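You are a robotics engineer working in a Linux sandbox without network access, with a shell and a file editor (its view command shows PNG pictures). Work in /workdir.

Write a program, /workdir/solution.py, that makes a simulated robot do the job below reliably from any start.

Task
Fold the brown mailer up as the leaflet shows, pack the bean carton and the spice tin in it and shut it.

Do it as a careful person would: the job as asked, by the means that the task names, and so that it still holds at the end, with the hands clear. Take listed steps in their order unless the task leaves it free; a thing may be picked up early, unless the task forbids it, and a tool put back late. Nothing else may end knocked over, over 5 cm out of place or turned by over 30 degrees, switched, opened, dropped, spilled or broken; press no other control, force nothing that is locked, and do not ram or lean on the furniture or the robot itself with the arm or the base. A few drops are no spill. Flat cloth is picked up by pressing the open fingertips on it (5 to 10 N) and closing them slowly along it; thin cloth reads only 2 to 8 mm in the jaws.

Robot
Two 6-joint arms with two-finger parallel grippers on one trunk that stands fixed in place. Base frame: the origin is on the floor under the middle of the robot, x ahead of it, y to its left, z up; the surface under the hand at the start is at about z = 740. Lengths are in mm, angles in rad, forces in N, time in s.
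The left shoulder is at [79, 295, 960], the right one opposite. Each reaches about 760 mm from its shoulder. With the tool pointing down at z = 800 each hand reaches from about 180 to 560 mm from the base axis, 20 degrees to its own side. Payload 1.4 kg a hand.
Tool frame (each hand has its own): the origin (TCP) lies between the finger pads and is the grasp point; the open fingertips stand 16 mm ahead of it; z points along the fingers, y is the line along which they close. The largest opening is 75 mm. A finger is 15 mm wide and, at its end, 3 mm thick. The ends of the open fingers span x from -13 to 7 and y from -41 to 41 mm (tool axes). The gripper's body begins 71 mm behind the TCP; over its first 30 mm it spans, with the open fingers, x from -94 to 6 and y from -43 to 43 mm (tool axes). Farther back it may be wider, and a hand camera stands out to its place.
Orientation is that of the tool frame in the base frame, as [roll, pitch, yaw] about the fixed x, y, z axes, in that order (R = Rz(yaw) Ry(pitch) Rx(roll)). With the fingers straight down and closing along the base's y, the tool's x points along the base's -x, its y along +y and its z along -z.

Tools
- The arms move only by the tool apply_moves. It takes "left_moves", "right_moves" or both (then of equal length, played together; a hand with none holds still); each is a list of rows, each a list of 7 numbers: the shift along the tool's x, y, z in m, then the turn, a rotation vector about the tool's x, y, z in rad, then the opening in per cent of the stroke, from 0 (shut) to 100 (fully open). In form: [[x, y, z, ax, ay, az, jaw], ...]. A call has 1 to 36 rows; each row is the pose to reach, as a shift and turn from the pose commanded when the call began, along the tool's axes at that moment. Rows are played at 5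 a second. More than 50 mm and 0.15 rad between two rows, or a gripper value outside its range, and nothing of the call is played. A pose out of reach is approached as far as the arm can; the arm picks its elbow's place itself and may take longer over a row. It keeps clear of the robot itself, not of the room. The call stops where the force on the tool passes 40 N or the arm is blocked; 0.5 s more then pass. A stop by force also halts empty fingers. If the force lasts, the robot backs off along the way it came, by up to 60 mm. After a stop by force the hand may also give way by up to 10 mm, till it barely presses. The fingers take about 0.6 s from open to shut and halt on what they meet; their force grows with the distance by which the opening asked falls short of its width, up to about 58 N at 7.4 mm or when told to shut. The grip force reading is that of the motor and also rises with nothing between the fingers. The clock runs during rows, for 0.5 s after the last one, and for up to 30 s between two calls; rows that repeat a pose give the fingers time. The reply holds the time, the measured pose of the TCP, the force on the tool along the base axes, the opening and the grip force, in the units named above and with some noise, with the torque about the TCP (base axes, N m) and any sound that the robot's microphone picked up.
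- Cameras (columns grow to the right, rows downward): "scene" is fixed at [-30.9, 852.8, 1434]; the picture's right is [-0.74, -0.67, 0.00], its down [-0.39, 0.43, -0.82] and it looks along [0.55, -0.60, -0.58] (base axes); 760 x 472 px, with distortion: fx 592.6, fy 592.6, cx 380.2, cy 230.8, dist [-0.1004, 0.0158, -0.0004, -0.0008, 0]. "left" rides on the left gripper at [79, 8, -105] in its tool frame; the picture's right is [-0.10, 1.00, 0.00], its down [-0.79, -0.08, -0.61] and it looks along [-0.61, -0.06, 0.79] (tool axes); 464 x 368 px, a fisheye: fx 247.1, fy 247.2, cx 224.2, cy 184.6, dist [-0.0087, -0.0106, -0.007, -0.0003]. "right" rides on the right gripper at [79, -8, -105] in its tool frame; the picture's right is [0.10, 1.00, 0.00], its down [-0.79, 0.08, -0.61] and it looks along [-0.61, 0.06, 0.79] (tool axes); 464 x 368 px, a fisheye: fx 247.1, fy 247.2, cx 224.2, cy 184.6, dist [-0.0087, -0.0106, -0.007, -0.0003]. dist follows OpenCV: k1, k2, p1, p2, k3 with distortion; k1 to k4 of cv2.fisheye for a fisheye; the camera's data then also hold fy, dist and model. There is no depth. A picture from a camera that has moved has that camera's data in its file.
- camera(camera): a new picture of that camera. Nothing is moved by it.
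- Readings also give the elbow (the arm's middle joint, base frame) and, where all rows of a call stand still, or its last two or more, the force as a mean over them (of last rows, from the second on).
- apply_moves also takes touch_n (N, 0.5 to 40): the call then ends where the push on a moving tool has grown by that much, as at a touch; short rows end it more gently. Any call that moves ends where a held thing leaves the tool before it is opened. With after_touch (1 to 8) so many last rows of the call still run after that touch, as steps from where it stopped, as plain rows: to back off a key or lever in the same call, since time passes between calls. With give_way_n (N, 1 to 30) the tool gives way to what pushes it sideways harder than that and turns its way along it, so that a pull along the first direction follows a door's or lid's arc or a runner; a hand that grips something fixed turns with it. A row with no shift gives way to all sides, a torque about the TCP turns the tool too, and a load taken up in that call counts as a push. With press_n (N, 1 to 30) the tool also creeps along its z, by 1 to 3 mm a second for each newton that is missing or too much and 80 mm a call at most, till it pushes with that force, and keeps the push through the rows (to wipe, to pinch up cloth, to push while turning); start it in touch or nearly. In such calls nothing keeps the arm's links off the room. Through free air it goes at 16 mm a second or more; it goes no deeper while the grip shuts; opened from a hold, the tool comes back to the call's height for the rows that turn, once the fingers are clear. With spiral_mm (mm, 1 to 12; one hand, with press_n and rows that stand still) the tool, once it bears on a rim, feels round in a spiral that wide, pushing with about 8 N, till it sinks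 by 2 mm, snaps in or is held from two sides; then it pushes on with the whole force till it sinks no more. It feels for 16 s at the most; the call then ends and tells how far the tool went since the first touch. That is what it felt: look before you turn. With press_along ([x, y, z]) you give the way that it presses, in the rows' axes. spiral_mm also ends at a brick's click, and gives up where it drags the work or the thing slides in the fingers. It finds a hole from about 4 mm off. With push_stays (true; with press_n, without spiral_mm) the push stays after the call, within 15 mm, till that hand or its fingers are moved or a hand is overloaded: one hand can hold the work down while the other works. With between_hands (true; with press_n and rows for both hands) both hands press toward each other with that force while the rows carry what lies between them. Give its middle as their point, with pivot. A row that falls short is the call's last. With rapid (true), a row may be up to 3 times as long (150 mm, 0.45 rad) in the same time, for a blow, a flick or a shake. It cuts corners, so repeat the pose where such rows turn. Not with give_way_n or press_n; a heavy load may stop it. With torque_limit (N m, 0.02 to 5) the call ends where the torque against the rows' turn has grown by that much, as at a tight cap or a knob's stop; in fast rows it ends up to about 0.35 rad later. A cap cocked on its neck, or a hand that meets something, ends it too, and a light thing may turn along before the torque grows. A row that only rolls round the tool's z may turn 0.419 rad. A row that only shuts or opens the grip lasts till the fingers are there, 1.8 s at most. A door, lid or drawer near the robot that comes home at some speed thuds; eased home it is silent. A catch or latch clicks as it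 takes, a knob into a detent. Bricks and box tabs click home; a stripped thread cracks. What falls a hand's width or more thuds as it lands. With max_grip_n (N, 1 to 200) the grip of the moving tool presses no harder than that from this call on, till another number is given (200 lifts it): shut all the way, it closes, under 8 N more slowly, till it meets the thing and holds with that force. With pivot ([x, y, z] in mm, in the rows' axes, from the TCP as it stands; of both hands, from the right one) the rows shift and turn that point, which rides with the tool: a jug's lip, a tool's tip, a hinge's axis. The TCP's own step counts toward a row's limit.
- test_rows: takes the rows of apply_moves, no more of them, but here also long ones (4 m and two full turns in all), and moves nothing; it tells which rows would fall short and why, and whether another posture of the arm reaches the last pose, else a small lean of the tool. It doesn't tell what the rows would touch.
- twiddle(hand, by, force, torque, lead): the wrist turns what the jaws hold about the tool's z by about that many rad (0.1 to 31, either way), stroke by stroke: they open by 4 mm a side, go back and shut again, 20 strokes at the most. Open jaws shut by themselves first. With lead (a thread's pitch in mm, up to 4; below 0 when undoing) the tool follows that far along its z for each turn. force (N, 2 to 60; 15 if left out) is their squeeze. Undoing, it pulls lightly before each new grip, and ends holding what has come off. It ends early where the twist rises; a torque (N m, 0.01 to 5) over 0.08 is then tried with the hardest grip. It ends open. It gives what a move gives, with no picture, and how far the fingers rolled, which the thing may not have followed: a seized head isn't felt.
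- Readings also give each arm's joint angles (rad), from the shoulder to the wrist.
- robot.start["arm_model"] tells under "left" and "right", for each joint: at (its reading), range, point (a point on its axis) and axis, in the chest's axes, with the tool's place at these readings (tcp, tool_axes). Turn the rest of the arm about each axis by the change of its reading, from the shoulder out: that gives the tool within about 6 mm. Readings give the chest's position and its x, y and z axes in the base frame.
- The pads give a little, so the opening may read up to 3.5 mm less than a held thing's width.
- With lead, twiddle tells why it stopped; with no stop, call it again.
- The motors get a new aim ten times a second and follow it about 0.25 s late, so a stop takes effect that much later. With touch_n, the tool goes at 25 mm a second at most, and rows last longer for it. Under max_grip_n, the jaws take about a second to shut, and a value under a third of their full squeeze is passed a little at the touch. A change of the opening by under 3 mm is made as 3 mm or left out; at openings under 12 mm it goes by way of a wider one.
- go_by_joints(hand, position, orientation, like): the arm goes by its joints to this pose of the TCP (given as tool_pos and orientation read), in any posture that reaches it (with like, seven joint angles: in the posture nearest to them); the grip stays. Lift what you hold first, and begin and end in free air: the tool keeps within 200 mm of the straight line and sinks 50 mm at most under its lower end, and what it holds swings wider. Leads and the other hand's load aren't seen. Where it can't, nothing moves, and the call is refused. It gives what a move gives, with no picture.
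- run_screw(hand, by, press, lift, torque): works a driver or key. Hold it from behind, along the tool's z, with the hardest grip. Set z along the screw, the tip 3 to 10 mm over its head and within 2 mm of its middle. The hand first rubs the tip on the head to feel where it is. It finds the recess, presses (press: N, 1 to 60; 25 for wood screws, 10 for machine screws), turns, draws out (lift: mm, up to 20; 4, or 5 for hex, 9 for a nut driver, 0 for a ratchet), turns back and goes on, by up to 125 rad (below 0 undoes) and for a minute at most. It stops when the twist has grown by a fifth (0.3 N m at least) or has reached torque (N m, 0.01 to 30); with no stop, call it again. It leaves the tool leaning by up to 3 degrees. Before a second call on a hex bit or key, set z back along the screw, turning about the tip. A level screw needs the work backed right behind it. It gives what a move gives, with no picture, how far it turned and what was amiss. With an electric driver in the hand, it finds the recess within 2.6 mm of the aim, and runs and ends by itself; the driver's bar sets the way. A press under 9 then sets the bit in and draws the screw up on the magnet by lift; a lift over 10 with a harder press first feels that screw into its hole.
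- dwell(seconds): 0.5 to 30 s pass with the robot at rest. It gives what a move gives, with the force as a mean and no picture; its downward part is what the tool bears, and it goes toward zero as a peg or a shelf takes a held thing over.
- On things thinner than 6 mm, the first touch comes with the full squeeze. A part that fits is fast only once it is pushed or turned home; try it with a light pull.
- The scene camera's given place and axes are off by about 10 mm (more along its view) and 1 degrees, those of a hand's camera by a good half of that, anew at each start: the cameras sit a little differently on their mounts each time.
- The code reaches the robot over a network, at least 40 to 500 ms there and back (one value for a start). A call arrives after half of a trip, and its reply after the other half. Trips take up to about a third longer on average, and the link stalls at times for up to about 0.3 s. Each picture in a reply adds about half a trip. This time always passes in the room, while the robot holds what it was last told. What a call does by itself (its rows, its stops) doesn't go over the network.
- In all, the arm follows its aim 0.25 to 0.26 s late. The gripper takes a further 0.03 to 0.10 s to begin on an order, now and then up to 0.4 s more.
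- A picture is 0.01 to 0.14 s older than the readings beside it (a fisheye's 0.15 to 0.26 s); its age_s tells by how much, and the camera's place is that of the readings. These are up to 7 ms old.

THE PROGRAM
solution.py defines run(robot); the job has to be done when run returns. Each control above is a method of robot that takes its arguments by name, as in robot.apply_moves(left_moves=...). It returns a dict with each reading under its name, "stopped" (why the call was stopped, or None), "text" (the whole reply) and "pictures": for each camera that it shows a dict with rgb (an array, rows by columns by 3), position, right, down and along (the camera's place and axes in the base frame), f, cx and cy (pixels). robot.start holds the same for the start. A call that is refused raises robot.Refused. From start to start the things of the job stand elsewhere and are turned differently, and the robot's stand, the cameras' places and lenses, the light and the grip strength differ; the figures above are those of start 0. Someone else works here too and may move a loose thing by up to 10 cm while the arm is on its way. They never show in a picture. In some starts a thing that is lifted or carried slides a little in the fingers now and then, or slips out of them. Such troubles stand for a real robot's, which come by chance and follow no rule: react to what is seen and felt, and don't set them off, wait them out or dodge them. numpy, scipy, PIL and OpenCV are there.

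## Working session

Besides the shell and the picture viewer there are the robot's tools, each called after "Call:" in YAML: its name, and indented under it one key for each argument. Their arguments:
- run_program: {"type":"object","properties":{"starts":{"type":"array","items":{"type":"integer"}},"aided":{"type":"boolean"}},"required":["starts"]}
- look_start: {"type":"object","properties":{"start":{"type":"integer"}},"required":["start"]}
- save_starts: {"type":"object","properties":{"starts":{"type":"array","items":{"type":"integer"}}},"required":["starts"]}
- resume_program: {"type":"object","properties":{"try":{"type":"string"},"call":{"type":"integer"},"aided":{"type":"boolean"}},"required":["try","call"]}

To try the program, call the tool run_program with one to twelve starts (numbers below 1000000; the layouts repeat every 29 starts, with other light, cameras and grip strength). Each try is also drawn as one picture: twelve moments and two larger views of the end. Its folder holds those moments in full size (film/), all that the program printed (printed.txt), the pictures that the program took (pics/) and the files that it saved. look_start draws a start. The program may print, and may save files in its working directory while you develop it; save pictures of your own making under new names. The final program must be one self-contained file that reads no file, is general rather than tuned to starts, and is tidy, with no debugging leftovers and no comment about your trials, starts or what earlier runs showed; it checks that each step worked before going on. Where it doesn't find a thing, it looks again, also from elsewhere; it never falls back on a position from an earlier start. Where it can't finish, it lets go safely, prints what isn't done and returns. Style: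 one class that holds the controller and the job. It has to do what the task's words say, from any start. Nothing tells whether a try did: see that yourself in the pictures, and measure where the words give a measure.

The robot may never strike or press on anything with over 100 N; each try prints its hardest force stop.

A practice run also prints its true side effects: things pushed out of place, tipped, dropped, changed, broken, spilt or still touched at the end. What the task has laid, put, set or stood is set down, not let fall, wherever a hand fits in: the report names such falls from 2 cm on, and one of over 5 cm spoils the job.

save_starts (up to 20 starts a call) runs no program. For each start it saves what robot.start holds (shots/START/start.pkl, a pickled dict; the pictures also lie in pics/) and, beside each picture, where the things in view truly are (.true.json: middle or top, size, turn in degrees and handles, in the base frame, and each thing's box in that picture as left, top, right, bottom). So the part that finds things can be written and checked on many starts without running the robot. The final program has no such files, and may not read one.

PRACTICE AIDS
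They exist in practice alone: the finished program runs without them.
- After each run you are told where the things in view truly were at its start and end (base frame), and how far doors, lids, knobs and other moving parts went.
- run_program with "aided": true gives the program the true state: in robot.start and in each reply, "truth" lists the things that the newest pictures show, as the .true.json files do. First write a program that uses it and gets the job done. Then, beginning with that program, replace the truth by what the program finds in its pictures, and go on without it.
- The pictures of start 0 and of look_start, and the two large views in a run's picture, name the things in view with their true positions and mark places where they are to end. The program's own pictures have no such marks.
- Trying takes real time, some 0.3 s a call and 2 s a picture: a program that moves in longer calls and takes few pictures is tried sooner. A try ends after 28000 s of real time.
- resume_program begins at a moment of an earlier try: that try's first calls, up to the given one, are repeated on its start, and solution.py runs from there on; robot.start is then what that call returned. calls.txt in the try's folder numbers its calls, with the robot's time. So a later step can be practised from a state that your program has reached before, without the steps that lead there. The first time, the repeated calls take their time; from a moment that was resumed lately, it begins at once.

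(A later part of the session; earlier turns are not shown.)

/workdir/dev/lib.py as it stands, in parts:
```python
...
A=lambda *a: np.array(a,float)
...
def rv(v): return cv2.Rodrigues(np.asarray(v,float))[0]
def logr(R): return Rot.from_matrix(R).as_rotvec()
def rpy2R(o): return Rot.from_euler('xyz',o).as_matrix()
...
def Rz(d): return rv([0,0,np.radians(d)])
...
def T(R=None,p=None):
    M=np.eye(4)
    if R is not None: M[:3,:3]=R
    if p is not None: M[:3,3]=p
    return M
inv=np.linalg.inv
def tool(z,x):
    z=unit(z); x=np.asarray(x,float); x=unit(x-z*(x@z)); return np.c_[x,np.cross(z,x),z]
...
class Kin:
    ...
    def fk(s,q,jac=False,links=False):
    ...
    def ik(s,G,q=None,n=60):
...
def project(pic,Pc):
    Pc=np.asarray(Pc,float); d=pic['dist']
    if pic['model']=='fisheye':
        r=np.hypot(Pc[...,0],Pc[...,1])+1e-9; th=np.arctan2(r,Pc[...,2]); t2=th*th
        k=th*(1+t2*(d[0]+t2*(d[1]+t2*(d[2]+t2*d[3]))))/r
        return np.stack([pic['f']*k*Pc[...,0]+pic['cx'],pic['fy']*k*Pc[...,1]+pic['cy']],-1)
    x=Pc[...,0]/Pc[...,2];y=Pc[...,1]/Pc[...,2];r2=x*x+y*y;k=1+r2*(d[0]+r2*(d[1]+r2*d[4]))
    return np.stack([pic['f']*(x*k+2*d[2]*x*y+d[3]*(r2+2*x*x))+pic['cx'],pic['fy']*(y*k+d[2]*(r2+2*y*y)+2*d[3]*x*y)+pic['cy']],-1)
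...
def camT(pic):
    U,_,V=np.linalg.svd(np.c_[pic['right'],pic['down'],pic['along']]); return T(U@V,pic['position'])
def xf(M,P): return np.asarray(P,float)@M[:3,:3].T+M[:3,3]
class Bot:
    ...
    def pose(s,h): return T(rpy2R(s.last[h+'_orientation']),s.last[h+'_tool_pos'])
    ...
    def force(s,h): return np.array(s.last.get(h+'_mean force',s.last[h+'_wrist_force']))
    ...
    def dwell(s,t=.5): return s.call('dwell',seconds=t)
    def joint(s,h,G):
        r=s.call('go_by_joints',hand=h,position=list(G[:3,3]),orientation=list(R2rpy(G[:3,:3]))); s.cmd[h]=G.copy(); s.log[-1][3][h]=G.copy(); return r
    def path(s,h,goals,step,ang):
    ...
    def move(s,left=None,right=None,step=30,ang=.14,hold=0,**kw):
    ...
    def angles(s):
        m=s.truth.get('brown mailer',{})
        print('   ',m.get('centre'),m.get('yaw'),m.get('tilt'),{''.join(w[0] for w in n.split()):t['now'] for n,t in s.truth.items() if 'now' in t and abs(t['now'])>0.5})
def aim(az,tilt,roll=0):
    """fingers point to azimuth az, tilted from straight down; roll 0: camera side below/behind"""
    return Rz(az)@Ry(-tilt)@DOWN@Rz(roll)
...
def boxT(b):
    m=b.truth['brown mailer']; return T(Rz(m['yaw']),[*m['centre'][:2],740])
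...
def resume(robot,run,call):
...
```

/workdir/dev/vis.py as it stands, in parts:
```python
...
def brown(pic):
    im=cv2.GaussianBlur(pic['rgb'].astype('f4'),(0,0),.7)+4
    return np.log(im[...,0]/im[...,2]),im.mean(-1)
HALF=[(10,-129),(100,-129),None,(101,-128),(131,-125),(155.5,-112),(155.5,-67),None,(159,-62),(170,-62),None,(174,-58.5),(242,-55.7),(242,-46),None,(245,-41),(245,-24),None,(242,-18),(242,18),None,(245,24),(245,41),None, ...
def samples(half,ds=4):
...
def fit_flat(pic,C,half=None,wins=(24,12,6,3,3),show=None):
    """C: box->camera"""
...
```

View /workdir/tmp/a.png

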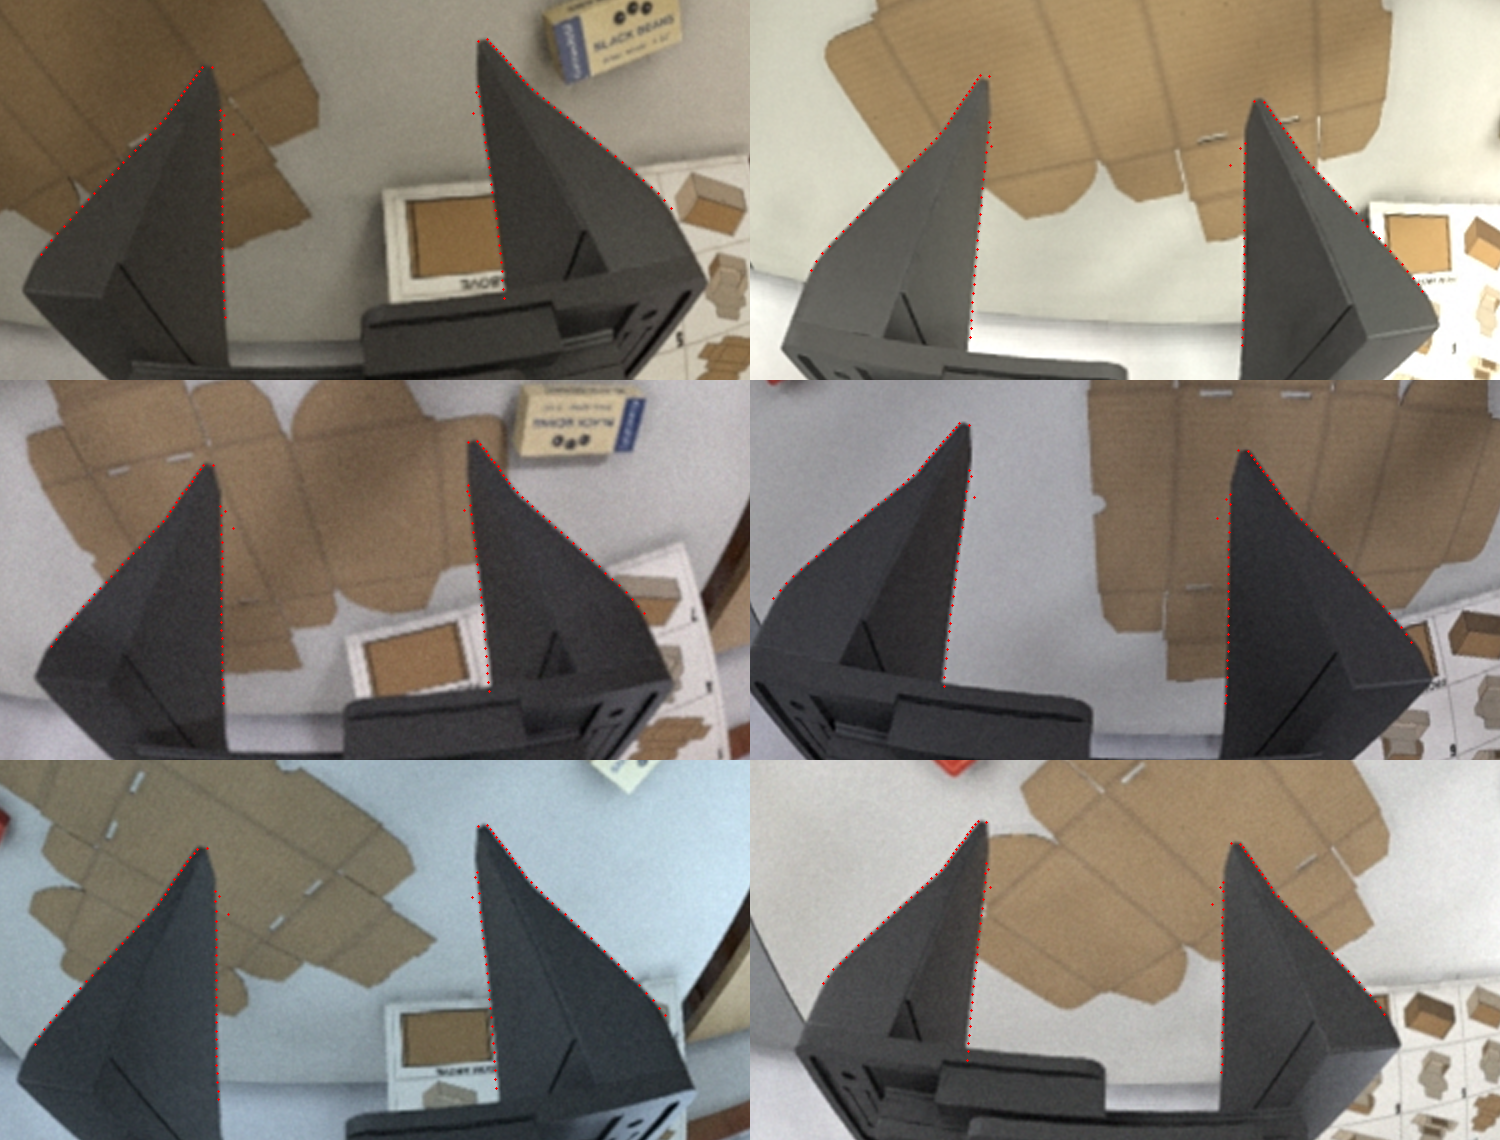

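```bash
cd /workdir; cat > dev/cal.py <<'E'
from vis import *
from scipy.optimize import least_squares
def twist(x): return T(rv(x[3:6]),x[:3])
def untwist(M): return np.r_[M[:3,3],logr(M[:3,:3])]
ZI=A(12,5,0,-10,-20,-30,-40); XI=A(-3.5,-11,-15.4,-22.2,-28.8,-35.5,-42.6)
ZO=A(14.5,11,5,0,-10,-20,-30,-40,-50,-56); TO=A(2.95,3.8,4.8,5.8,7.3,10.9,15.15,19.3,23.4,24.85)
def finger_model(g=37.5):
    zi=np.arange(10,-40,-2.); zo=np.arange(14,-56,-2.); P=[];Tg=[];N=[]
    for s in (1,-1):
        fi=lambda z:np.c_[np.interp(-z,-ZI,XI),0*z+s*g,z]; fo=lambda z:np.c_[0*z+6.5,s*(g+np.interp(-z,-ZO,TO)),z]
        P+=[fi(zi),fo(zo),[[5,s*(g+1),16.35]]*3]; Tg+=[fi(zi-.5)-fi(zi),fo(zo-.5)-fo(zo),[[0,.5,0]]*3]; N+=[np.tile([0,-s,0],(len(zi),1)),np.tile([0,s,0],(len(zo),1)),[[0,0,1]]*3]
    return np.concatenate(P),np.concatenate(Tg),np.concatenate(N).astype(float)
def fsearch(pic,V,C,mod,w):
    P,Tg,N=mod; uv=project(pic,xf(C,P)); tg=project(pic,xf(C,P+Tg))-uv; tg/=np.linalg.norm(tg,axis=1)[:,None]
    m=np.c_[tg[:,1],-tg[:,0]]; m*=np.sign((m*(project(pic,xf(C,P+N))-uv)).sum(1))[:,None]
    t=np.arange(-w-1.5,w+1.6,.5); Q=uv[:,None]+m[:,None]*t[None,:,None]
    v=map_coordinates(V,[Q[...,1],Q[...,0]],order=1,mode='nearest'); g=v[:,6:]+v[:,5:-1]+v[:,4:-2]-v[:,2:-4]-v[:,1:-5]-v[:,:-6]
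    k=np.argmax(g,1);i=np.arange(len(P));kk=np.clip(k,1,g.shape[1]-2);a,b,c=g[i,kk-1],g[i,kk],g[i,kk+1]
    off=t[3:-3][kk]+.5*np.clip(.5*(a-c)/np.minimum(a-2*b+c,-1e-6),-1,1)
    return uv+m*off[:,None],m,(k==kk)&(b>25)
def fit_mount(pics,nominal):
    """nominal: camera in tool. returns x with true = twist(x)@nominal"""
    V=np.median([cv2.GaussianBlur(p['rgb'].astype('f4').mean(-1),(0,0),.6) for p in pics],0); pic=pics[0]; mod=finger_model(); x=np.zeros(6)
    for w in (28,14,7,3,3):
        tgt,m,ok=fsearch(pic,V,inv(twist(x)@nominal),mod,w)
        f=lambda x:np.r_[((project(pic,xf(inv(twist(x)@nominal),mod[0]))-tgt)*m).sum(1)*ok,x/[6,6,6,.012,.012,.012]*1.5]
        r=least_squares(f,x,loss='cauchy',f_scale=max(.7,w/4),x_scale=[1,1,1,.01,.01,.01]); x=r.x
    return x,r.jac.T@r.jac,(np.abs(r.fun[:-6])[ok]<.7).sum()
def flat_info(pic,C):
    P,N=samples(HALF); uv=project(pic,xf(C,P)); H,W=pic['rgb'].shape[:2]; S,V=brown(pic)
    ui=project(pic,xf(C,P-4*N)); uo=project(pic,xf(C,P+4*N)); g=lambda I,u: map_coordinates(I,[u[:,1],u[:,0]],order=1,cval=np.nan)
    ok=(g(S,ui)-g(S,uo)>.2)&(g(V,uo)>g(V,ui)*.9); tg=project(pic,xf(C,P+np.cross(N,[0,0,.5])))-uv; tg/=np.linalg.norm(tg,axis=1)[:,None]; m=np.c_[tg[:,1],-tg[:,0]]
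    Jm=np.stack([((project(pic,xf(twist(np.eye(6)[j]*1e-4)@C,P))-uv)*m).sum(1)[ok]/1e-4 for j in range(6)],1)
    cov=inv(Jm.T@Jm/1.5**2+np.diag([1e-4]*3+[1.]*3))+np.diag([.4**2]*3+[.0015**2]*3)
    return np.linalg.cholesky(inv(cov)).T
SQ=np.radians([.7,.7,.9,1.5,2,2.5])
class Cal:
    def __init__(s,kin,nominal): s.kin=kin; s.nominal=nominal; s.dq=np.zeros(6); s.mx=np.zeros(6)
    def true(s,Tr,q,dq=None): return s.kin.fk(q+(s.dq if dq is None else dq))@inv(s.kin.fk(q))@Tr
    def cam(s,pic,q,dq=None,mx=None): return s.true(camT(pic)@inv(s.nominal),q,dq)@twist(s.mx if mx is None else mx)@s.nominal
def bundle(cals,obs,mounts,M0):
    hs=list(cals)
    def res(p):
        M=M0@T(rv([0,0,p[2]]),[p[0],p[1],0]); out=[]
        for i,h in enumerate(hs):
            dq,mx=p[3+12*i:9+12*i],p[9+12*i:15+12*i]
            out+=[dq/SQ,mounts[h][1]@(mx-mounts[h][0])]
            for pic,q,C,Lw in obs[h]: out.append(Lw@untwist(inv(cals[h].cam(pic,q,dq,mx))@M@inv(C)))
        return np.concatenate(out)
    p0=np.concatenate([np.zeros(3)]+[np.r_[np.zeros(6),mounts[h][0]] for h in hs])
    r=least_squares(res,p0,loss='soft_l1',f_scale=1.5,x_scale=[1,1,.01]+([.01]*6+[1]*3+[.01]*3)*len(hs)); p=r.x
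    for i,h in enumerate(hs): cals[h].dq,cals[h].mx=p[3+12*i:9+12*i],p[9+12*i:15+12*i]
    return M0@T(rv([0,0,p[2]]),[p[0],p[1],0]),r
def mount_obs(pics,nominal):
    x,I,n=fit_mount(pics,nominal); cov=inv(I)*.6**2+np.diag([.3**2]*3+[.002**2]*3)
    return x,np.linalg.cholesky(inv(cov)).T,n
E
cat > tmp/cal3.py <<'E'
import sys; sys.path.insert(0,'/workdir/dev')
from cal import *
for run in ['011_start12','011_start10']:
    L=pickle.load(open(f'runs/{run}/log.pkl','rb')); st=L[0][2]
    m=[t for t in st['truth'] if t['name']=='brown mailer'][0]; M=T(Rz(m['yaw']),[*m['centre'][:2],740])
    cals={h:Cal(Kin(st['arm_model'][h]),inv(T(rpy2R(st[h+'_orientation']),st[h+'_tool_pos']))@camT(st['pictures'][h])) for h in('left','right')}
    obs={h:[] for h in cals}; op={h:[] for h in cals}
    for n,kw,r,c in L:
        if 't' in r: last=r
        if n=='camera':
            h=kw['camera']; pic=r['pictures'][h]
            C,k,e=fit_flat(pic,inv(camT(pic))@M,wins=(36,24,12,6,3,3))
            if k>150: obs[h].append((pic,np.array(last[h+'_joint angles'])[J],C,flat_info(pic,C)))
            if last[h+'_finger_gap']>74: op[h].append(pic)
    mounts={h:mount_obs(op[h][:5],cals[h].nominal) for h in cals}
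    for h in cals: print(h,'finger mount',mounts[h][0][:3],np.degrees(mounts[h][0][3:]),mounts[h][2])
    for n in (40,6,4,3):
        Mf,r=bundle(cals,{h:obs[h][:n] for h in cals},mounts,M); print(n,'M',(inv(M)@Mf)[:2,3],np.degrees(logr((inv(M)@Mf)[:3,:3])[2]).round(2),'chi',r.fun.std().round(2))
        for h in cals:
            c=cals[h]; E=[]
            for pic,q,C,Lw in obs[h]:
                # error of the predicted place of the table point the camera looks at
                cam=c.cam(pic,q); d=cam[:3,2]; p=xf(inv(Mf),cam[:3,3]+d*(740-cam[2,3])/d[2]); p=np.clip(p,[-150,-100,0],[150,200,0])
                E.append(xf(cam@C,p)-xf(Mf,p))
            print('   ',h,np.degrees(c.dq),c.mx[:3],np.degrees(c.mx[3:]),'err',np.mean(E,0),np.std(E,0))
E
time python3 tmp/cal3.py
```

```text
left finger mount [ 4.85  2.26 -0.71] [0.29 0.15 0.53] 116
right finger mount [  8.29   3.24 -17.59] [-0.51  0.98 -0.1 ] 118
40 M [-0.49 -0.87] 0.02 chi 2.62
    left [ 0.39  0.32  0.36 -0.55  1.19 -2.57] [3.2 1.9 0.5] [ 0.15 -0.19  0.56] err [-0.19  0.62 -0.38] [1.41 1.99 1.9 ]
    right [ 0.47  0.5  -0.08 -0.22  1.48  1.  ] [  7.2    3.55 -16.43] [-0.3   0.66  0.01] err [ 0.02 -0.35 -0.36] [1.07 2.5  1.53]
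6 M [-0.2  -2.56] 0.39 chi 2.47
    left [ 0.39  0.3   0.51 -0.49  0.74 -2.75] [4.63 1.56 0.17] [-0.24 -0.76  0.28] err [-0.55 -0.2   0.25] [1.23 1.93 1.73]
    right [ 0.76  0.46 -0.21  0.02  1.31  0.88] [  7.76   3.46 -17.24] [-0.31  0.39  0.02] err [-0.68  1.84  1.57] [1.   2.38 1.48]
4 M [-2.76 -5.05] 0.88 chi 2.28
    left [ 0.21 -0.35  1.6  -0.76  0.59 -2.71] [ 4.68  1.69 -0.41] [-0.25 -1.01  0.2 ] err [-0.35 -0.73  1.19] [0.99 1.99 2.05]
    right [ 1.4   0.4  -0.17 -0.24  1.39  1.06] [  8.18   3.42 -17.48] [-0.37  0.87  0.  ] err [-0.82  2.82  1.41] [1.25 2.8  1.49]
3 M [-6.62 -5.87] 1.74 chi 2.28
    left [-0.06 -0.85  2.41 -0.77  1.   -2.23] [ 4.73  2.01 -0.49] [-0.03 -0.5   0.26] err [-0.61 -0.    0.11] [1.54 2.89 2.39]
    right [ 2.06  0.84 -1.02  0.08  1.56  1.07] [  8.13   3.29 -17.48] [-0.49  0.86 -0.08] err [-1.11  3.29  2.22] [1.63 3.   1.64]
left finger mount [ 8.01  0.78 -1.55] [0.28 0.67 0.5 ] 120
right finger mount [-1.91  2.4   0.75] [-0.77  0.22 -0.72] 109
40 M [-2.55  2.99] 0.41 chi 2.01
    left [-0.98  0.71 -0.36  0.12 -1.31 -1.66] [ 6.81  0.64 -1.4 ] [0.03 0.51 0.3 ] err [-0.11 -0.07  0.17] [1.29 1.82 1.36]
    right [-0.94  0.01  0.61 -1.25 -2.69  1.58] [-2.28  2.41  1.02] [-0.49  0.08 -0.39] err [-0.09  0.65  0.19] [1.25 2.38 1.78]
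6 M [0.68 2.09] -0.16 chi 2.01
    left [-0.6   1.16 -1.2   0.58 -1.04 -1.58] [ 7.55  0.59 -1.43] [0.23 0.6  0.53] err [-0.02  0.64  0.29] [1.62 2.31 1.64]
    right [-1.36 -0.35  1.   -1.08 -2.79  1.49] [-1.75  2.66  0.38] [-0.48  0.16 -0.33] err [0.01 0.24 0.92] [1.28 2.24 1.88]
4 M [2.25 0.06] -0.23 chi 1.75
    left [-0.28  0.94 -0.64  0.29 -1.01 -1.37] [ 7.65  0.63 -1.4 ] [0.31 0.48 0.6 ] err [-0.7   0.73 -0.38] [1.53 2.23 1.64]
    right [-1.4  -0.78  1.59 -1.09 -2.79  1.44] [-1.96  2.53  0.66] [-0.47  0.25 -0.34] err [-0.19  0.11  0.42] [1.51 2.34 2.23]
3 M [3.71 0.39] -0.5 chi 1.88
    left [-0.19  1.22 -1.01  0.43 -1.04 -1.47] [ 7.72  0.66 -1.42] [0.35 0.56 0.65] err [-1.27  1.01 -0.92] [1.6  2.32 1.62]
    right [-1.62 -0.78  1.58 -0.94 -2.87  1.28] [-1.96  2.6   0.64] [-0.37  0.19 -0.2 ] err [-0.32 -0.07  0.37] [1.49 2.33 2.33]
real	0m32.071s
user	0m34.129s
sys	0m0.200s
```

```bash
cd /workdir; cat > tmp/cal4.py <<'E'
import sys; sys.path.insert(0,'/workdir/dev')
from cal import *
for run in ['011_start12','011_start10']:
    L=pickle.load(open(f'runs/{run}/log.pkl','rb')); st=L[0][2]
    m=[t for t in st['truth'] if t['name']=='brown mailer'][0]; M=T(Rz(m['yaw']),[*m['centre'][:2],740])
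    cals={h:Cal(Kin(st['arm_model'][h]),inv(T(rpy2R(st[h+'_orientation']),st[h+'_tool_pos']))@camT(st['pictures'][h])) for h in('left','right')}
    obs={h:[] for h in cals}; op={h:[] for h in cals}; ex={h:[] for h in cals}; last=st
    for n,kw,r,c in L:
        if n=='go_by_joints': prev=last; mid=r
        if 't' in r: last=r
        if n=='camera':
            h=kw['camera']; pic=r['pictures'][h]; Q=lambda r:np.array(r[h+'_joint angles'])[J]
            C,k,e=fit_flat(pic,inv(camT(pic))@M,wins=(36,24,12,6,3,3))
            if k>150: obs[h].append((pic,Q(last),C,flat_info(pic,C))); ex[h].append((Q(last)-Q(prev),Q(last)-Q(mid)))
            if last[h+'_finger_gap']>74: op[h].append(pic)
    mounts={h:mount_obs(op[h][:5],cals[h].nominal) for h in cals}
    Mf,r=bundle(cals,obs,mounts,M)
    for h in cals:
        c=cals[h]; D=[]
        for (pic,q,C,Lw),e in zip(obs[h],ex[h]):
            r=least_squares(lambda d:np.r_[Lw@untwist(inv(c.cam(pic,q,c.dq+d))@Mf@inv(C)),d/.005],np.zeros(6),x_scale=.01)
            D.append(np.r_[np.degrees(r.x),e[0],e[1],q])
        D=np.array(D); print(run,h,'std',D[:,:6].std(0),'corr sign',np.array([np.corrcoef(D[:,j],np.sign(D[:,6+j]))[0,1] for j in range(6)]),'late',np.array([np.corrcoef(D[:,j],D[:,12+j])[0,1] for j in range(6)]),'q',np.array([np.corrcoef(D[:,j],D[:,18+j])[0,1] for j in range(6)]))
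        if h=='right': print(np.c_[D[:,0],D[:,6],D[:,12]*57,D[:,18]][:18].T)
E
time python3 tmp/cal4.py
```

```text
011_start12 left std [0.19 0.24 0.19 0.19 0.22 0.25] corr sign [-0.33 -0.02  0.06 -0.42 -0.06 -0.13] late [-0.3  -0.    0.13 -0.37  0.23 -0.09] q [-0.34  0.23  0.1  -0.41  0.49 -0.04]
011_start12 right std [0.22 0.21 0.17 0.17 0.22 0.26] corr sign [-0.37 -0.25 -0.05 -0.09 -0.25  0.09] late [ 0.03 -0.16  0.05 -0.09 -0.12  0.07] q [-0.37  0.03 -0.07 -0.23  0.19 -0.03]
[[ 0.47  0.32  0.26  0.57  0.14 -0.06  0.06 -0.16  0.17  0.19  0.07 -0.07 -0.07  0.07 -0.2   0.32  0.13  0.43]
 [ 0.91 -0.14  0.2  -0.19 -0.48  0.67 -0.16 -0.16 -0.18 -0.13  0.65 -0.16  0.24 -0.57  0.22 -0.09  0.02 -0.11]
 [ 0.17  0.    0.11 -0.06 -0.06  0.06 -0.11  0.    0.06  0.    0.    0.    0.   -0.11  0.    0.    0.    0.  ]
 [ 0.34  0.2   0.4   0.69  0.21  0.87  0.71  0.55  0.37  0.24  0.89  0.73  0.97  0.4   0.62  0.53  0.55  0.44]]
011_start10 left std [0.13 0.12 0.13 0.14 0.12 0.15] corr sign [-0.51 -0.28 -0.03 -0.32 -0.58 -0.15] late [-0.29 -0.06  0.01 -0.33 -0.3  -0.16] q [-0.38  0.07 -0.08 -0.25 -0.39 -0.07]
011_start10 right std [0.14 0.19 0.15 0.2  0.12 0.23] corr sign [-0.28 -0.37 -0.06 -0.14 -0.41 -0.24] late [-0.11 -0.2  -0.11 -0.23 -0.33 -0.34] q [-0.3  -0.2  -0.39 -0.16 -0.15  0.05]
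[[ 0.22 -0.22 -0.16 -0.03  0.08 -0.16 -0.26  0.36 -0.14  0.03 -0.02 -0.08 -0.24 -0.26 -0.05  0.05 -0.02  0.24]
 [ 0.86  0.67 -0.33 -0.18 -0.13  0.16  0.22 -0.07  0.06  0.31 -0.28  0.34 -0.49  0.02  0.1  -0.09  0.07 -0.39]
 [ 0.06  0.06 -0.23 -0.06  0.    0.    0.    0.    0.    0.   -0.06  0.   -0.11  0.    0.06  0.    0.   -0.23]
 [ 0.21  0.87  0.55  0.37  0.24  0.4   0.62  0.56  0.61  0.92  0.64  0.99  0.49  0.51  0.61  0.52  0.59  0.2 ]]
real	0m23.917s
user	0m25.902s
sys	0m0.264s
```

```bash
cd /workdir; cat > dev/bot2.py <<'E'
from cal import *
Z=A(0,0,1)
class Bot2(Bot):
    def setup(s):
        st=s.log[0][2]
        s.cal={h:Cal(s.kin[h],inv(T(rpy2R(st[h+'_orientation']),st[h+'_tool_pos']))@camT(st['pictures'][h])) for h in s.kin}
        s.fix={h:np.eye(4) for h in s.kin}
    def tocmd(s,h,G):
        G=inv(s.fix[h])@G; q,e=s.kin[h].ik(G,s.q(h))
        if e>1: q,e=s.kin[h].ik(G)
        if e>1: print('   unreachable',h,G[:3,3],round(e,1),q)
        return s.kin[h].fk(q-s.cal[h].dq)@inv(s.kin[h].fk(q))@G
    def true(s,h): return s.fix[h]@s.cal[h].true(s.pose(h),s.q(h))
    def goal(s,h):
        q,e=s.kin[h].ik(s.cmd[h],s.q(h)); return s.fix[h]@s.cal[h].true(s.cmd[h],q)
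    def go(s,left=None,right=None,**kw):
        a={}
        for h,g in (('left',left),('right',right)):
            if g is None: continue
            cv=lambda G: None if G is None else s.tocmd(h,s.M@G)
            a[h]=[(cv(x[0]),x[1]) if isinstance(x,tuple) else cv(x) for x in (g if isinstance(g,list) else [g])]
        return s.move(**a,**kw)
    def jump(s,h,G): return s.joint(h,s.tocmd(h,s.M@G))
    def loc(s,h,pt=TIP): return xf(inv(s.M)@s.true(h),pt)
    def lgoal(s,h): return inv(s.M)@s.goal(h)
    def lby(s,h,d): return T(None,d)@s.lgoal(h)
    def lf(s,h): return s.M[:3,:3].T@s.force(h)
    def cam(s,h,pic): return s.fix[h]@s.cal[h].cam(pic,s.q(h))
    def look(s,h,pt=TIP,fix=False):
        pic=s.pic(h); C,k,e=fit_flat(pic,inv(s.cam(h,pic))@s.M,wins=(12,6,3,3))
        tool=inv(C)@inv(twist(s.cal[h].mx)@s.cal[h].nominal)
        d=xf(tool,pt)-s.loc(h,pt)
        if fix: s.fix[h]=T(None,s.M[:3,:3]@d)@s.fix[h]
        return xf(tool,pt),d,k
    def calibrate(s):
        M=boxT(s); obs={h:[] for h in s.kin}; op={h:[] for h in s.kin}; s.M=np.eye(4)
        for h,sg in (('left',1),('right',-1)):
            home=s.cmd[h].copy()
            for p,az,tl in [((330,100,930),-20,-5),((400,60,860),-90,0),((300,20,850),0,10),((420,130,860),50,-25),((380,0,880),-70,-15)]:
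                s.joint(h,T(aim(sg*az,tl),A(*p)*[1,sg,1])); s.move(**{h:(None,100)},hold=2); pic=s.pic(h)
                C,k,e=fit_flat(pic,inv(camT(pic))@M,wins=(36,24,12,6,3,3)); op[h].append(pic)
                if k>120: obs[h].append((pic,s.q(h),C,flat_info(pic,C)))
            s.joint(h,T(aim(0,0),[300,sg*280,900]))
        s.M,r=bundle(s.cal,obs,{h:mount_obs(op[h],s.cal[h].nominal) for h in s.kin},M)
        for h in s.kin: print(h,len(obs[h]),np.degrees(s.cal[h].dq),s.cal[h].mx)
        print((inv(M)@s.M)[:3,3])
    def note(s,r,name,kw):
        Bot.note(s,r,name,kw)
    def save(s):
        Bot.save(s); pickle.dump((s.cal,s.M,s.fix),open('state.pkl','wb'))
def resume2(robot,run,call):
    b=resume(robot,run,call); b.__class__=Bot2
    b.cal,b.M,b.fix=pickle.load(open(glob.glob('/workdir/runs/%s*/state.pkl'%run)[0],'rb')); return b
def la(az,tilt=0,roll=0):
    """orientation in the box frame; az 90 = fingers lean to the back, camera on the front side"""
    return aim(az,tilt,roll)
E
cat > solution.py <<'E'
import sys; sys.path.insert(0,'/workdir/dev')
from bot2 import *
def run(robot):
    b=Bot2(robot); b.setup(); b.calibrate()
    b.move(left=(None,0),right=(None,0),hold=2,max_grip_n=20)
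    RL=la(30,25)
    b.jump('left',at(RL,[-50,0,40])); b.go(left=at(RL,[-50,0,10]),hold=2); print(b.look('left'))
    b.go(left=at(RL,[-50,0,-3]),step=4,hold=2); print(b.loc('left'),b.lf('left'),b.look('left'))
    print('CALL',b.n); b.save()
    def attempt(name,R,pt,jaw,pre=10,rise=1.5):
        b.jump('right',at(R,[246,0,40],pt))
        b.go(right=(at(R,[246,0,8],pt),jaw),hold=3); b.look('right',pt,True)
        b.go(right=at(R,[246,0,-1.5],pt),step=4,hold=2); print(name,'down',b.loc('right',pt),b.lf('right'))
        b.go(right=at(R,[242-pre,0,-1.5],pt),step=4,hold=2); print('  push',b.loc('right',pt),b.lf('right'),b.look('right',pt))
        b.go(right=[at(R,[242-pre-z*z/150,0,z],pt) for z in np.arange(0,24,rise)]); print('  up',b.loc('right',pt),b.lf('right')); b.angles()
        b.pic('right')
        b.go(right=b.lby('right',[40,0,0])); b.angles()
        b.go(right=b.lby('right',[0,0,40]))
        Rf=la(90)
        if b.truth['right inner wall']['now']+b.truth['right wall top']['now']>1.5:
            b.go(right=[(at(Rf,[225,0,60]),0),at(Rf,[225,0,1])],step=15,hold=2); b.go(right=at(Rf,[225,0,40])); b.angles()
    attempt('pad15',la(90)@Rx(-15),A(5,-37.5,16),100)
    attempt('pad35',la(90)@Rx(-35),A(5,-37.5,16),100)
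    attempt('edge10',la(0,-10),A(7,0,16),0)
    attempt('edge30',la(0,-30),A(7,0,16),0)
    attempt('vert',la(90,0),A(5,3,16),0)
    b.save()
E
```

```text
(no output)
```

Call:
run_program:
  starts: [12]
  aided: true

```text
start 12: the program crashed; ended at 15 s after 13 calls; force stops 0; side effects: none; picture: runs/012_start12/film.png
truly, at the start (base frame, mm): brown mailer middle [376.0, -12.0, 741.0], turned -94.0 degrees; bean carton middle [499.0, 350.0, 751.0], turned -21.0 degrees; brown mailer inside top [380.0, -13.0, 743.0], turned -94.0 degrees; spice tin middle [559.0, -252.0, 749.0], turned -167.0 degrees; brown mailer right inner wall middle [361.0, -223.0, 741.0], turned to 0.0 degrees (shut 90.0, open 0.0); brown mailer right wall top middle [364.0, -187.0, 741.0], turned to 0.0 degrees (shut 90.0, open 0.0); brown mailer right outer wall middle [367.0, -149.0, 741.0], turned to 0.0 degrees (shut 90.0, open 0.0); brown mailer right front ear middle [273.0, -133.0, 741.0], turned to -0.0 degrees (shut 90.0, open 0.0); brown mailer left inner wall middle [391.0, 199.0, 741.0], turned to 0.0 degrees (shut 90.0, open 0.0); brown mailer right back ear middle [461.0, -146.0, 741.0], turned to 0.0 degrees (shut 90.0, open 0.0); brown mailer left wall top middle [388.0, 162.0, 741.0], turned to 0.0 degrees (shut 90.0, open 0.0); brown mailer left front ear middle [291.0, 122.0, 741.0], turned to -0.0 degrees (shut 90.0, open 0.0)
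truly, at the end (base frame, mm): brown mailer middle [376.0, -12.0, 741.0], turned -94.0 degrees; bean carton middle [499.0, 350.0, 751.0], turned -21.0 degrees; brown mailer inside top [380.0, -13.0, 743.0], turned -94.0 degrees; spice tin middle [559.0, -252.0, 749.0], turned -167.0 degrees; brown mailer left outer wall middle [386.0, 125.0, 741.0], turned to 0.0 degrees (shut 90.0, open 0.0); brown mailer left wall top middle [388.0, 162.0, 741.0], turned to 0.0 degrees (shut 90.0, open 0.0); brown mailer left back ear middle [479.0, 108.0, 741.0], turned to 0.0 degrees (shut 90.0, open 0.0); brown mailer left inner wall middle [391.0, 199.0, 741.0], turned to 0.0 degrees (shut 90.0, open 0.0); brown mailer left front ear middle [291.0, 122.0, 741.0], turned to -0.0 degrees (shut 90.0, open 0.0); brown mailer left lid wing middle [574.0, 92.0, 741.0], turned to 0.0 degrees (shut 90.0, open 0.0); brown mailer back wall middle [472.0, -19.0, 741.0], turned to -0.0 degrees (shut 90.0, open 0.0); brown mailer front wall middle [281.0, -6.0, 741.0], turned to 0.0 degrees (shut 90.0, open 0.0); brown mailer lid middle [565.0, -25.0, 741.0], turned to -0.0 degrees (shut 90.0, open 0.0); brown mailer right back ear middle [461.0, -146.0, 741.0], turned to 0.0 degrees (shut 90.0, open 0.0); brown mailer tuck flap middle [655.0, -32.0, 741.0], turned to -0.0 degrees (shut 90.0, open 0.0); brown mailer right outer wall middle [367.0, -149.0, 741.0], turned to 0.0 degrees (shut 90.0, open 0.0)
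truly, parts that move: brown mailer right inner wall turns from 90 (shut) to 0 (open) degrees: 0 at the start, 0 to 0 on the way, 0 at the end; brown mailer right wall top turns from 90 (shut) to 0 (open) degrees: 0 at the start, 0 to 0 on the way, 0 at the end; brown mailer right outer wall turns from 90 (shut) to 0 (open) degrees: 0 at the start, 0 to 0 on the way, 0 at the end; brown mailer right front ear turns from 90 (shut) to 0 (open) degrees: -0 at the start, -0 to -0 on the way, -0 at the end; brown mailer left inner wall turns from 90 (shut) to 0 (open) degrees: 0 at the start, 0 to 0 on the way, 0 at the end; brown mailer right back ear turns from 90 (shut) to 0 (open) degrees: 0 at the start, 0 to 0 on the way, 0 at the end; brown mailer left wall top turns from 90 (shut) to 0 (open) degrees: 0 at the start, 0 to 0 on the way, 0 at the end; brown mailer left front ear turns from 90 (shut) to 0 (open) degrees: -0 at the start, -0 to -0 on the way, -0 at the end
Traceback (most recent call last):
  File "solution.py", line 4, in run
    b=Bot2(robot); b.setup(); b.calibrate()
                              ~~~~~~~~~~~^^
  File "/workdir/dev/bot2.py", line 40, in calibrate
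    s.joint(h,T(aim(sg*az,tl),A(*p)*[1,sg,1])); s.move(**{h:(None,100)},hold=2); pic=s.pic(h)
    ~~~~~~~^^^^^^^^^^^^^^^^^^^^^^^^^^^^^^^^^^^
  File "/workdir/dev/lib.py", line 94, in joint
    r=s.call('go_by_joints',hand=h,position=list(G[:3,3]),orientation=list(R2rpy(G[:3,:3]))); s.cmd[h]=G.copy(); s.log[-1][3][h]=G.copy(); return r
  File "/workdir/dev/lib.py", line 86, in call
    r=getattr(s.r,name)(**kw); s.n+=1; s.note(r,name,kw); return r
Refused: it found no way there; nothing moved
```

```bash
cd /workdir; sed -i 's/((420,130,860),50,-25)/((420,100,870),20,-15)/' dev/bot2.py; python3 - <<'E'
import sys; sys.path.insert(0,'/workdir/dev')
from lib import *
am=pickle.load(open('/workdir/shots/0/start.pkl','rb'))['arm_model']
K=Kin(am['left'])
for p,az,tl in [((330,100,930),-20,-5),((400,60,860),-90,0),((300,20,850),0,10),((420,100,870),20,-15),((380,0,880),-70,-15)]:
    print(K.ik(T(aim(az,tl),p)))
E
```

```text
(array([0.6 , 0.5 , 1.41, 1.31, 1.55, 0.25]), np.float64(0.00034019968554754984))
(array([ 0.7 ,  0.73,  1.3 ,  1.11,  1.57, -0.87]), np.float64(0.0004114221092293097))
(array([0.83, 0.47, 1.76, 0.8 , 1.7 , 0.83]), np.float64(8.458041564170475e-05))
(array([0.37, 0.96, 0.94, 1.45, 1.4 , 0.7 ]), np.float64(0.0009251226725740292))
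(array([ 0.83,  1.11,  0.6 ,  1.44,  1.67, -0.38]), np.float64(92.77164975875216))
```

```bash
cd /workdir; sed -i 's/((380,0,880),-70,-15)/((350,30,880),-70,-5)/' dev/bot2.py
```

```text
(no output)
```

Call:
run_program:
  starts: [12]
  aided: true

```text
start 12: the program ran to its end; ended at 135 s after 90 calls; force stops 0; side effects: sampler is still touched; picture: runs/013_start12/film.png
truly, at the start (base frame, mm): brown mailer middle [376.0, -12.0, 741.0], turned -94.0 degrees; bean carton middle [499.0, 350.0, 751.0], turned -21.0 degrees; brown mailer inside top [380.0, -13.0, 743.0], turned -94.0 degrees; spice tin middle [559.0, -252.0, 749.0], turned -167.0 degrees; brown mailer right inner wall middle [361.0, -223.0, 741.0], turned to 0.0 degrees (shut 90.0, open 0.0); brown mailer right wall top middle [364.0, -187.0, 741.0], turned to 0.0 degrees (shut 90.0, open 0.0); brown mailer right outer wall middle [367.0, -149.0, 741.0], turned to 0.0 degrees (shut 90.0, open 0.0); brown mailer right front ear middle [273.0, -133.0, 741.0], turned to -0.0 degrees (shut 90.0, open 0.0); brown mailer left inner wall middle [391.0, 199.0, 741.0], turned to 0.0 degrees (shut 90.0, open 0.0); brown mailer right back ear middle [461.0, -146.0, 741.0], turned to 0.0 degrees (shut 90.0, open 0.0); brown mailer left wall top middle [388.0, 162.0, 741.0], turned to 0.0 degrees (shut 90.0, open 0.0); brown mailer left front ear middle [291.0, 122.0, 741.0], turned to -0.0 degrees (shut 90.0, open 0.0)
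truly, at the end (base frame, mm): brown mailer middle [377.0, -12.0, 741.0], turned -94.0 degrees; bean carton middle [499.0, 350.0, 751.0], turned -21.0 degrees; brown mailer inside top [381.0, -13.0, 743.0], turned -94.0 degrees; spice tin middle [559.0, -252.0, 749.0], turned -167.0 degrees; brown mailer left outer wall middle [386.0, 125.0, 742.0], turned to 0.0 degrees (shut 90.0, open 0.0); brown mailer right inner wall middle [362.0, -224.0, 742.0], turned to 0.8 degrees (shut 90.0, open 0.0); brown mailer front wall middle [282.0, -6.0, 742.0], turned to 0.0 degrees (shut 90.0, open 0.0); brown mailer back wall middle [472.0, -19.0, 741.0], turned to 0.0 degrees (shut 90.0, open 0.0); brown mailer left front ear middle [292.0, 121.0, 742.0], turned to 0.0 degrees (shut 90.0, open 0.0); brown mailer left wall top middle [389.0, 162.0, 742.0], turned to -0.0 degrees (shut 90.0, open 0.0); brown mailer left back ear middle [480.0, 108.0, 742.0], turned to 0.0 degrees (shut 90.0, open 0.0); brown mailer right wall top middle [364.0, -187.0, 742.0], turned to 0.7 degrees (shut 90.0, open 0.0); brown mailer left inner wall middle [392.0, 199.0, 742.0], turned to -0.0 degrees (shut 90.0, open 0.0); brown mailer right outer wall middle [367.0, -150.0, 741.0], turned to -0.0 degrees (shut 90.0, open 0.0); brown mailer right back ear middle [462.0, -146.0, 742.0], turned to 0.0 degrees (shut 90.0, open 0.0); brown mailer right front ear middle [274.0, -133.0, 742.0], turned to 0.0 degrees (shut 90.0, open 0.0)
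truly, parts that move: brown mailer right inner wall turns from 90 (shut) to 0 (open) degrees: 0 at the start, 0 to 3 on the way, 0.8 at the end; brown mailer right wall top turns from 90 (shut) to 0 (open) degrees: 0 at the start, -0.1 to 3.4 on the way, 0.7 at the end; brown mailer right outer wall turns from 90 (shut) to 0 (open) degrees: 0 at the start, 0 to 5 on the way, -0 at the end; brown mailer right front ear turns from 90 (shut) to 0 (open) degrees: -0 at the start, -0 to -0 on the way, 0 at the end; brown mailer left inner wall turns from 90 (shut) to 0 (open) degrees: 0 at the start, 0 to 0 on the way, -0 at the end; brown mailer right back ear turns from 90 (shut) to 0 (open) degrees: 0 at the start, 0 to 0 on the way, 0 at the end; brown mailer left wall top turns from 90 (shut) to 0 (open) degrees: 0 at the start, 0 to 0 on the way, -0 at the end; brown mailer left front ear turns from 90 (shut) to 0 (open) degrees: -0 at the start, -0 to -0 on the way, 0 at the end
left 5 [ 1.18  0.07  0.95 -0.8   1.59 -1.88] [ 3.94  2.22 -0.21  0.01 -0.01  0.01]
right 5 [ 0.94  0.17  0.61 -0.47  1.81  1.99] [  7.75   3.35 -17.31  -0.01   0.01  -0.  ]
[ 0.13 -4.56  0.  ]
(array([-52.4 ,   0.05,  12.51]), array([-0.64,  0.89,  0.96]), 244)
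[-51.9   -2.11  -0.44] [-1.97 -2.72  9.72] (array([-52.73,  -0.62,   1.73]), array([-0.83,  1.49,  2.17]), 221)
CALL 38
pad15 down [246.85   0.37   0.25] [-0.6  -0.33  1.16]
  push [239.5   -0.63  -0.26] [ 3.11 -1.78  3.22] (array([241.7 ,  -0.34,  -0.59]), array([ 2.2 ,  0.29, -0.34]), 185)
  up [237.53   0.1   20.25] [ 3.29  0.25 -1.7 ]
    [376.0, -12.0, 741.0] -94.0 0 {'riw': 2.9, 'rwt': 3.3, 'row': 5.0}
    [376.0, -12.0, 741.0] -94.0 0 {'riw': 0.8, 'rwt': 0.7}
pad35 down [247.34  -1.67   0.96] [ 1.15 -0.53  5.18]
  push [244.94  -2.37   0.56] [11.54  2.58 16.58] (array([246.91,  -1.57,   0.95]), array([1.97, 0.8 , 0.4 ]), 278)
  up [238.73  -0.86  17.18] [ 4.16 -0.59 -2.  ]
    [376.0, -12.0, 741.0] -94.0 0 {'riw': 2.6, 'rwt': 2.9, 'row': 3.8}
    [376.0, -12.0, 741.0] -94.0 0 {'riw': 0.9, 'rwt': 0.8}
    [376.0, -12.0, 741.0] -94.0 0 {}
edge10 down [246.18  -3.74  -0.03] [ 1.2  -2.62  6.8 ]
  push [243.61  -4.23  -1.08] [12.82 -1.62 20.33] (array([246.58,  -3.46,  -0.57]), array([2.97, 0.77, 0.51]), 97)
  up [230.7   -0.04  21.31] [ 0.62  1.15 -1.4 ]
    [376.0, -12.0, 741.0] -94.0 0 {}
    [376.0, -12.0, 741.0] -94.0 0 {}
edge30 down [246.     0.45   3.61] [ 6.29 -0.57 10.62]
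  push [236.05   0.97   3.32] [17.24 -2.27 18.4 ] (array([238.6 ,   1.74,   4.69]), array([2.54, 0.76, 1.37]), 129)
  up [230.14   0.14  20.27] [ 0.44  2.14 -1.3 ]
    [377.0, -12.0, 741.0] -94.0 0 {}
    [377.0, -12.0, 741.0] -94.0 0 {}
vert down [245.04  -2.29  -0.23] [-0.3  -2.72  3.37]
  push [238.47  -2.07   0.04] [ 3.05 -2.78  1.87] (array([241.62,  -1.75,  -0.34]), array([ 3.15,  0.32, -0.38]), 165)
  up [236.71  -1.76  19.5 ] [ 2.56  0.59 -2.  ]
    [377.0, -12.0, 741.0] -94.0 0 {'riw': 3.0, 'rwt': 3.4, 'row': 4.6}
    [377.0, -12.0, 741.0] -94.0 0 {'riw': 0.8, 'rwt': 0.7}
```

```bash
cd /workdir; cat > solution.py <<'E'
import sys; sys.path.insert(0,'/workdir/dev')
from bot2 import *
def run(robot):
    b=resume2(robot,'013',38); b.fix['right']=np.eye(4)
    R,pt,jaw=la(90,0),A(5,3,16),0
    b.jump('right',at(R,[246,0,40],pt))
    b.go(right=(at(R,[246,0,8],pt),jaw),hold=3); b.look('right',pt,True)
    b.go(right=at(R,[246,0,-1.5],pt),step=4,hold=2)
    b.go(right=at(R,[232,0,-1.5],pt),step=4,hold=2)
    b.go(right=[at(R,[232-z*z/200,0,z],pt) for z in np.arange(0,21,1.5)]); b.angles()
    for x,z in [(226,32),(218,44),(208,54),(195,62),(180,68),(165,70),(150,66),(140,55),(135,45)]:
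        b.go(right=at(R,[x,0,z],pt),step=4); print(x,z,b.loc('right',pt),b.lf('right'),end=''); b.angles()
    b.pic('scene')
    for x in (120,105,95):
        b.go(right=at(R,[x,0,45],pt),step=8,hold=2); print(x,b.loc('right',pt),b.lf('right'),end=''); b.angles()
        b.pic('scene')
        b.go(right=at(R,[200,0,30],pt),step=20,hold=2); b.angles()
    b.dwell(5); b.angles(); b.dwell(20); b.angles()
    b.pic('scene');b.pic('left')
    b.save()
E
```

```text
(no output)
```

Call:
resume_program:
  try: "013_start12"
  call: 38
  aided: true

```text
start 12: the program ran to its end; ended at 127 s after 29 calls; force stops 0; side effects: sampler is still touched; sampler right inner is still touched; picture: runs/014_start12/film.png
truly, at the start (base frame, mm): brown mailer middle [376.0, -12.0, 741.0], turned -94.0 degrees; bean carton middle [499.0, 350.0, 751.0], turned -21.0 degrees; brown mailer inside top [380.0, -13.0, 743.0], turned -94.0 degrees; spice tin middle [559.0, -252.0, 749.0], turned -167.0 degrees; brown mailer right inner wall middle [361.0, -223.0, 741.0], turned to 0.0 degrees (shut 90.0, open 0.0); brown mailer right wall top middle [364.0, -187.0, 741.0], turned to 0.0 degrees (shut 90.0, open 0.0); brown mailer right outer wall middle [367.0, -149.0, 741.0], turned to 0.0 degrees (shut 90.0, open 0.0); brown mailer right front ear middle [273.0, -133.0, 741.0], turned to -0.0 degrees (shut 90.0, open 0.0); brown mailer left inner wall middle [391.0, 199.0, 741.0], turned to 0.0 degrees (shut 90.0, open 0.0); brown mailer right back ear middle [461.0, -146.0, 741.0], turned to 0.0 degrees (shut 90.0, open 0.0); brown mailer left wall top middle [388.0, 162.0, 741.0], turned to 0.0 degrees (shut 90.0, open 0.0); brown mailer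 left front ear middle [291.0, 122.0, 741.0], turned to -0.0 degrees (shut 90.0, open 0.0)
truly, at the end (base frame, mm): brown mailer middle [376.0, -13.0, 741.0], turned -94.0 degrees; bean carton middle [499.0, 350.0, 751.0], turned -21.0 degrees; brown mailer inside top [380.0, -13.0, 743.0], turned -94.0 degrees; spice tin middle [559.0, -252.0, 749.0], turned -167.0 degrees; brown mailer right inner wall middle [362.0, -215.0, 766.0], turned to -2.7 degrees (shut 90.0, open 0.0); brown mailer right wall top middle [364.0, -186.0, 744.0], turned to 40.5 degrees (shut 90.0, open 0.0); brown mailer right outer wall middle [367.0, -150.0, 741.0], turned to -0.0 degrees (shut 90.0, open 0.0); brown mailer left outer wall middle [386.0, 125.0, 741.0], turned to 0.0 degrees (shut 90.0, open 0.0); brown mailer front wall middle [281.0, -6.0, 742.0], turned to 0.0 degrees (shut 90.0, open 0.0); brown mailer back wall middle [472.0, -19.0, 741.0], turned to 0.0 degrees (shut 90.0, open 0.0); brown mailer left front ear middle [292.0, 121.0, 742.0], turned to 0.0 degrees (shut 90.0, open 0.0); brown mailer left wall top middle [389.0, 162.0, 741.0], turned to -0.0 degrees (shut 90.0, open 0.0); brown mailer left back ear middle [479.0, 108.0, 742.0], turned to 0.0 degrees (shut 90.0, open 0.0); brown mailer right back ear middle [461.0, -146.0, 742.0], turned to 0.0 degrees (shut 90.0, open 0.0); brown mailer right front ear middle [274.0, -133.0, 742.0], turned to -0.0 degrees (shut 90.0, open 0.0); brown mailer left inner wall middle [391.0, 199.0, 741.0], turned to -0.0 degrees (shut 90.0, open 0.0)
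truly, parts that move: brown mailer right inner wall turns from 90 (shut) to 0 (open) degrees: 0 at the start, -2.7 to 14.9 on the way, -2.7 at the end; brown mailer right wall top turns from 90 (shut) to 0 (open) degrees: 0 at the start, 0 to 134.9 on the way, 40.5 at the end; brown mailer right outer wall turns from 90 (shut) to 0 (open) degrees: 0 at the start, 0 to 7.1 on the way, -0 at the end; brown mailer right front ear turns from 90 (shut) to 0 (open) degrees: -0 at the start, -0 to -0 on the way, -0 at the end; brown mailer left inner wall turns from 90 (shut) to 0 (open) degrees: 0 at the start, 0 to 0 on the way, -0 at the end; brown mailer right back ear turns from 90 (shut) to 0 (open) degrees: 0 at the start, 0 to 0 on the way, 0 at the end; brown mailer left wall top turns from 90 (shut) to 0 (open) degrees: 0 at the start, 0 to 0 on the way, -0 at the end; brown mailer left front ear turns from 90 (shut) to 0 (open) degrees: -0 at the start, -0 to -0 on the way, 0 at the end
    [376.0, -12.0, 741.0] -94.0 0 {'riw': 2.9, 'rwt': 3.1, 'row': 3.9}
226 32 [236.39  -0.61  30.5 ] [ 2.19  0.16 -1.2 ]    [376.0, -12.0, 741.0] -94.0 0 {'riw': 5.8, 'rwt': 6.2, 'row': 6.6}
218 44 [231.28  -0.39  41.63] [ 5.36  0.8  -0.7 ]    [376.0, -12.0, 741.0] -94.0 0 {'riw': 10.4, 'rwt': 10.9, 'row': 7.1}
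208 54 [223.77  -0.41  51.74] [ 4.7   1.45 -0.2 ]    [376.0, -12.0, 741.0] -94.0 0 {'riw': 14.9, 'rwt': 19.9, 'row': 5.4}
195 62 [207.76  -0.66  61.17] [ 3.69  0.28 -0.9 ]    [376.0, -12.0, 741.0] -94.0 0 {'riw': 14.9, 'rwt': 43.2}
180 68 [190.08  -0.85  69.22] [ 3.99 -2.41  2.5 ]    [376.0, -12.0, 741.0] -94.0 0 {'riw': 14.9, 'rwt': 58.8}
165 70 [173.55  -1.26  72.41] [ 2.19 -1.14  6.8 ]    [376.0, -12.0, 741.0] -94.0 0 {'riw': 14.4, 'rwt': 72.9}
150 66 [150.49  -1.29  70.29] [ 0.5  -1.27  5.9 ]    [376.0, -12.0, 741.0] -94.0 0 {'riw': 12.8, 'rwt': 93.4}
140 55 [143.98  -3.14  56.16] [ 2.17 -2.14  0.8 ]    [376.0, -12.0, 741.0] -94.0 0 {'riw': 9.6, 'rwt': 106.2}
135 45 [138.32  -3.64  46.97] [ 2.82 -2.9   1.4 ]    [376.0, -12.0, 741.0] -94.0 0 {'riw': 9.1, 'rwt': 116.1}
120 [123.78  -2.16  45.36] [ 3.31 -2.7   0.95]    [376.0, -12.0, 741.0] -94.0 0 {'riw': 8.8, 'rwt': 126.8, 'row': 5.1}
    [376.0, -12.0, 741.0] -94.0 0 {'riw': 1.9, 'rwt': 74.0}
105 [109.74   0.52  46.04] [ 2.8  -2.33  1.09]    [376.0, -12.0, 741.0] -94.0 0 {'riw': 7.5, 'rwt': 134.9, 'row': 5.9}
    [376.0, -12.0, 741.0] -94.0 0 {'riw': 1.4, 'rwt': 75.5}
95 [95.04  1.96 45.34] [ 1.88 -2.42  0.83]    [376.0, -12.0, 741.0] -94.0 0 {'riw': 0.6, 'rwt': 76.4, 'row': 0.8}
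    [376.0, -12.0, 741.0] -94.0 0 {'riw': -2.7, 'rwt': 40.3}
    [376.0, -12.0, 741.0] -94.0 0 {'riw': -2.7, 'rwt': 40.3}
    [376.0, -13.0, 741.0] -94.0 0 {'riw': -2.7, 'rwt': 40.5}
```

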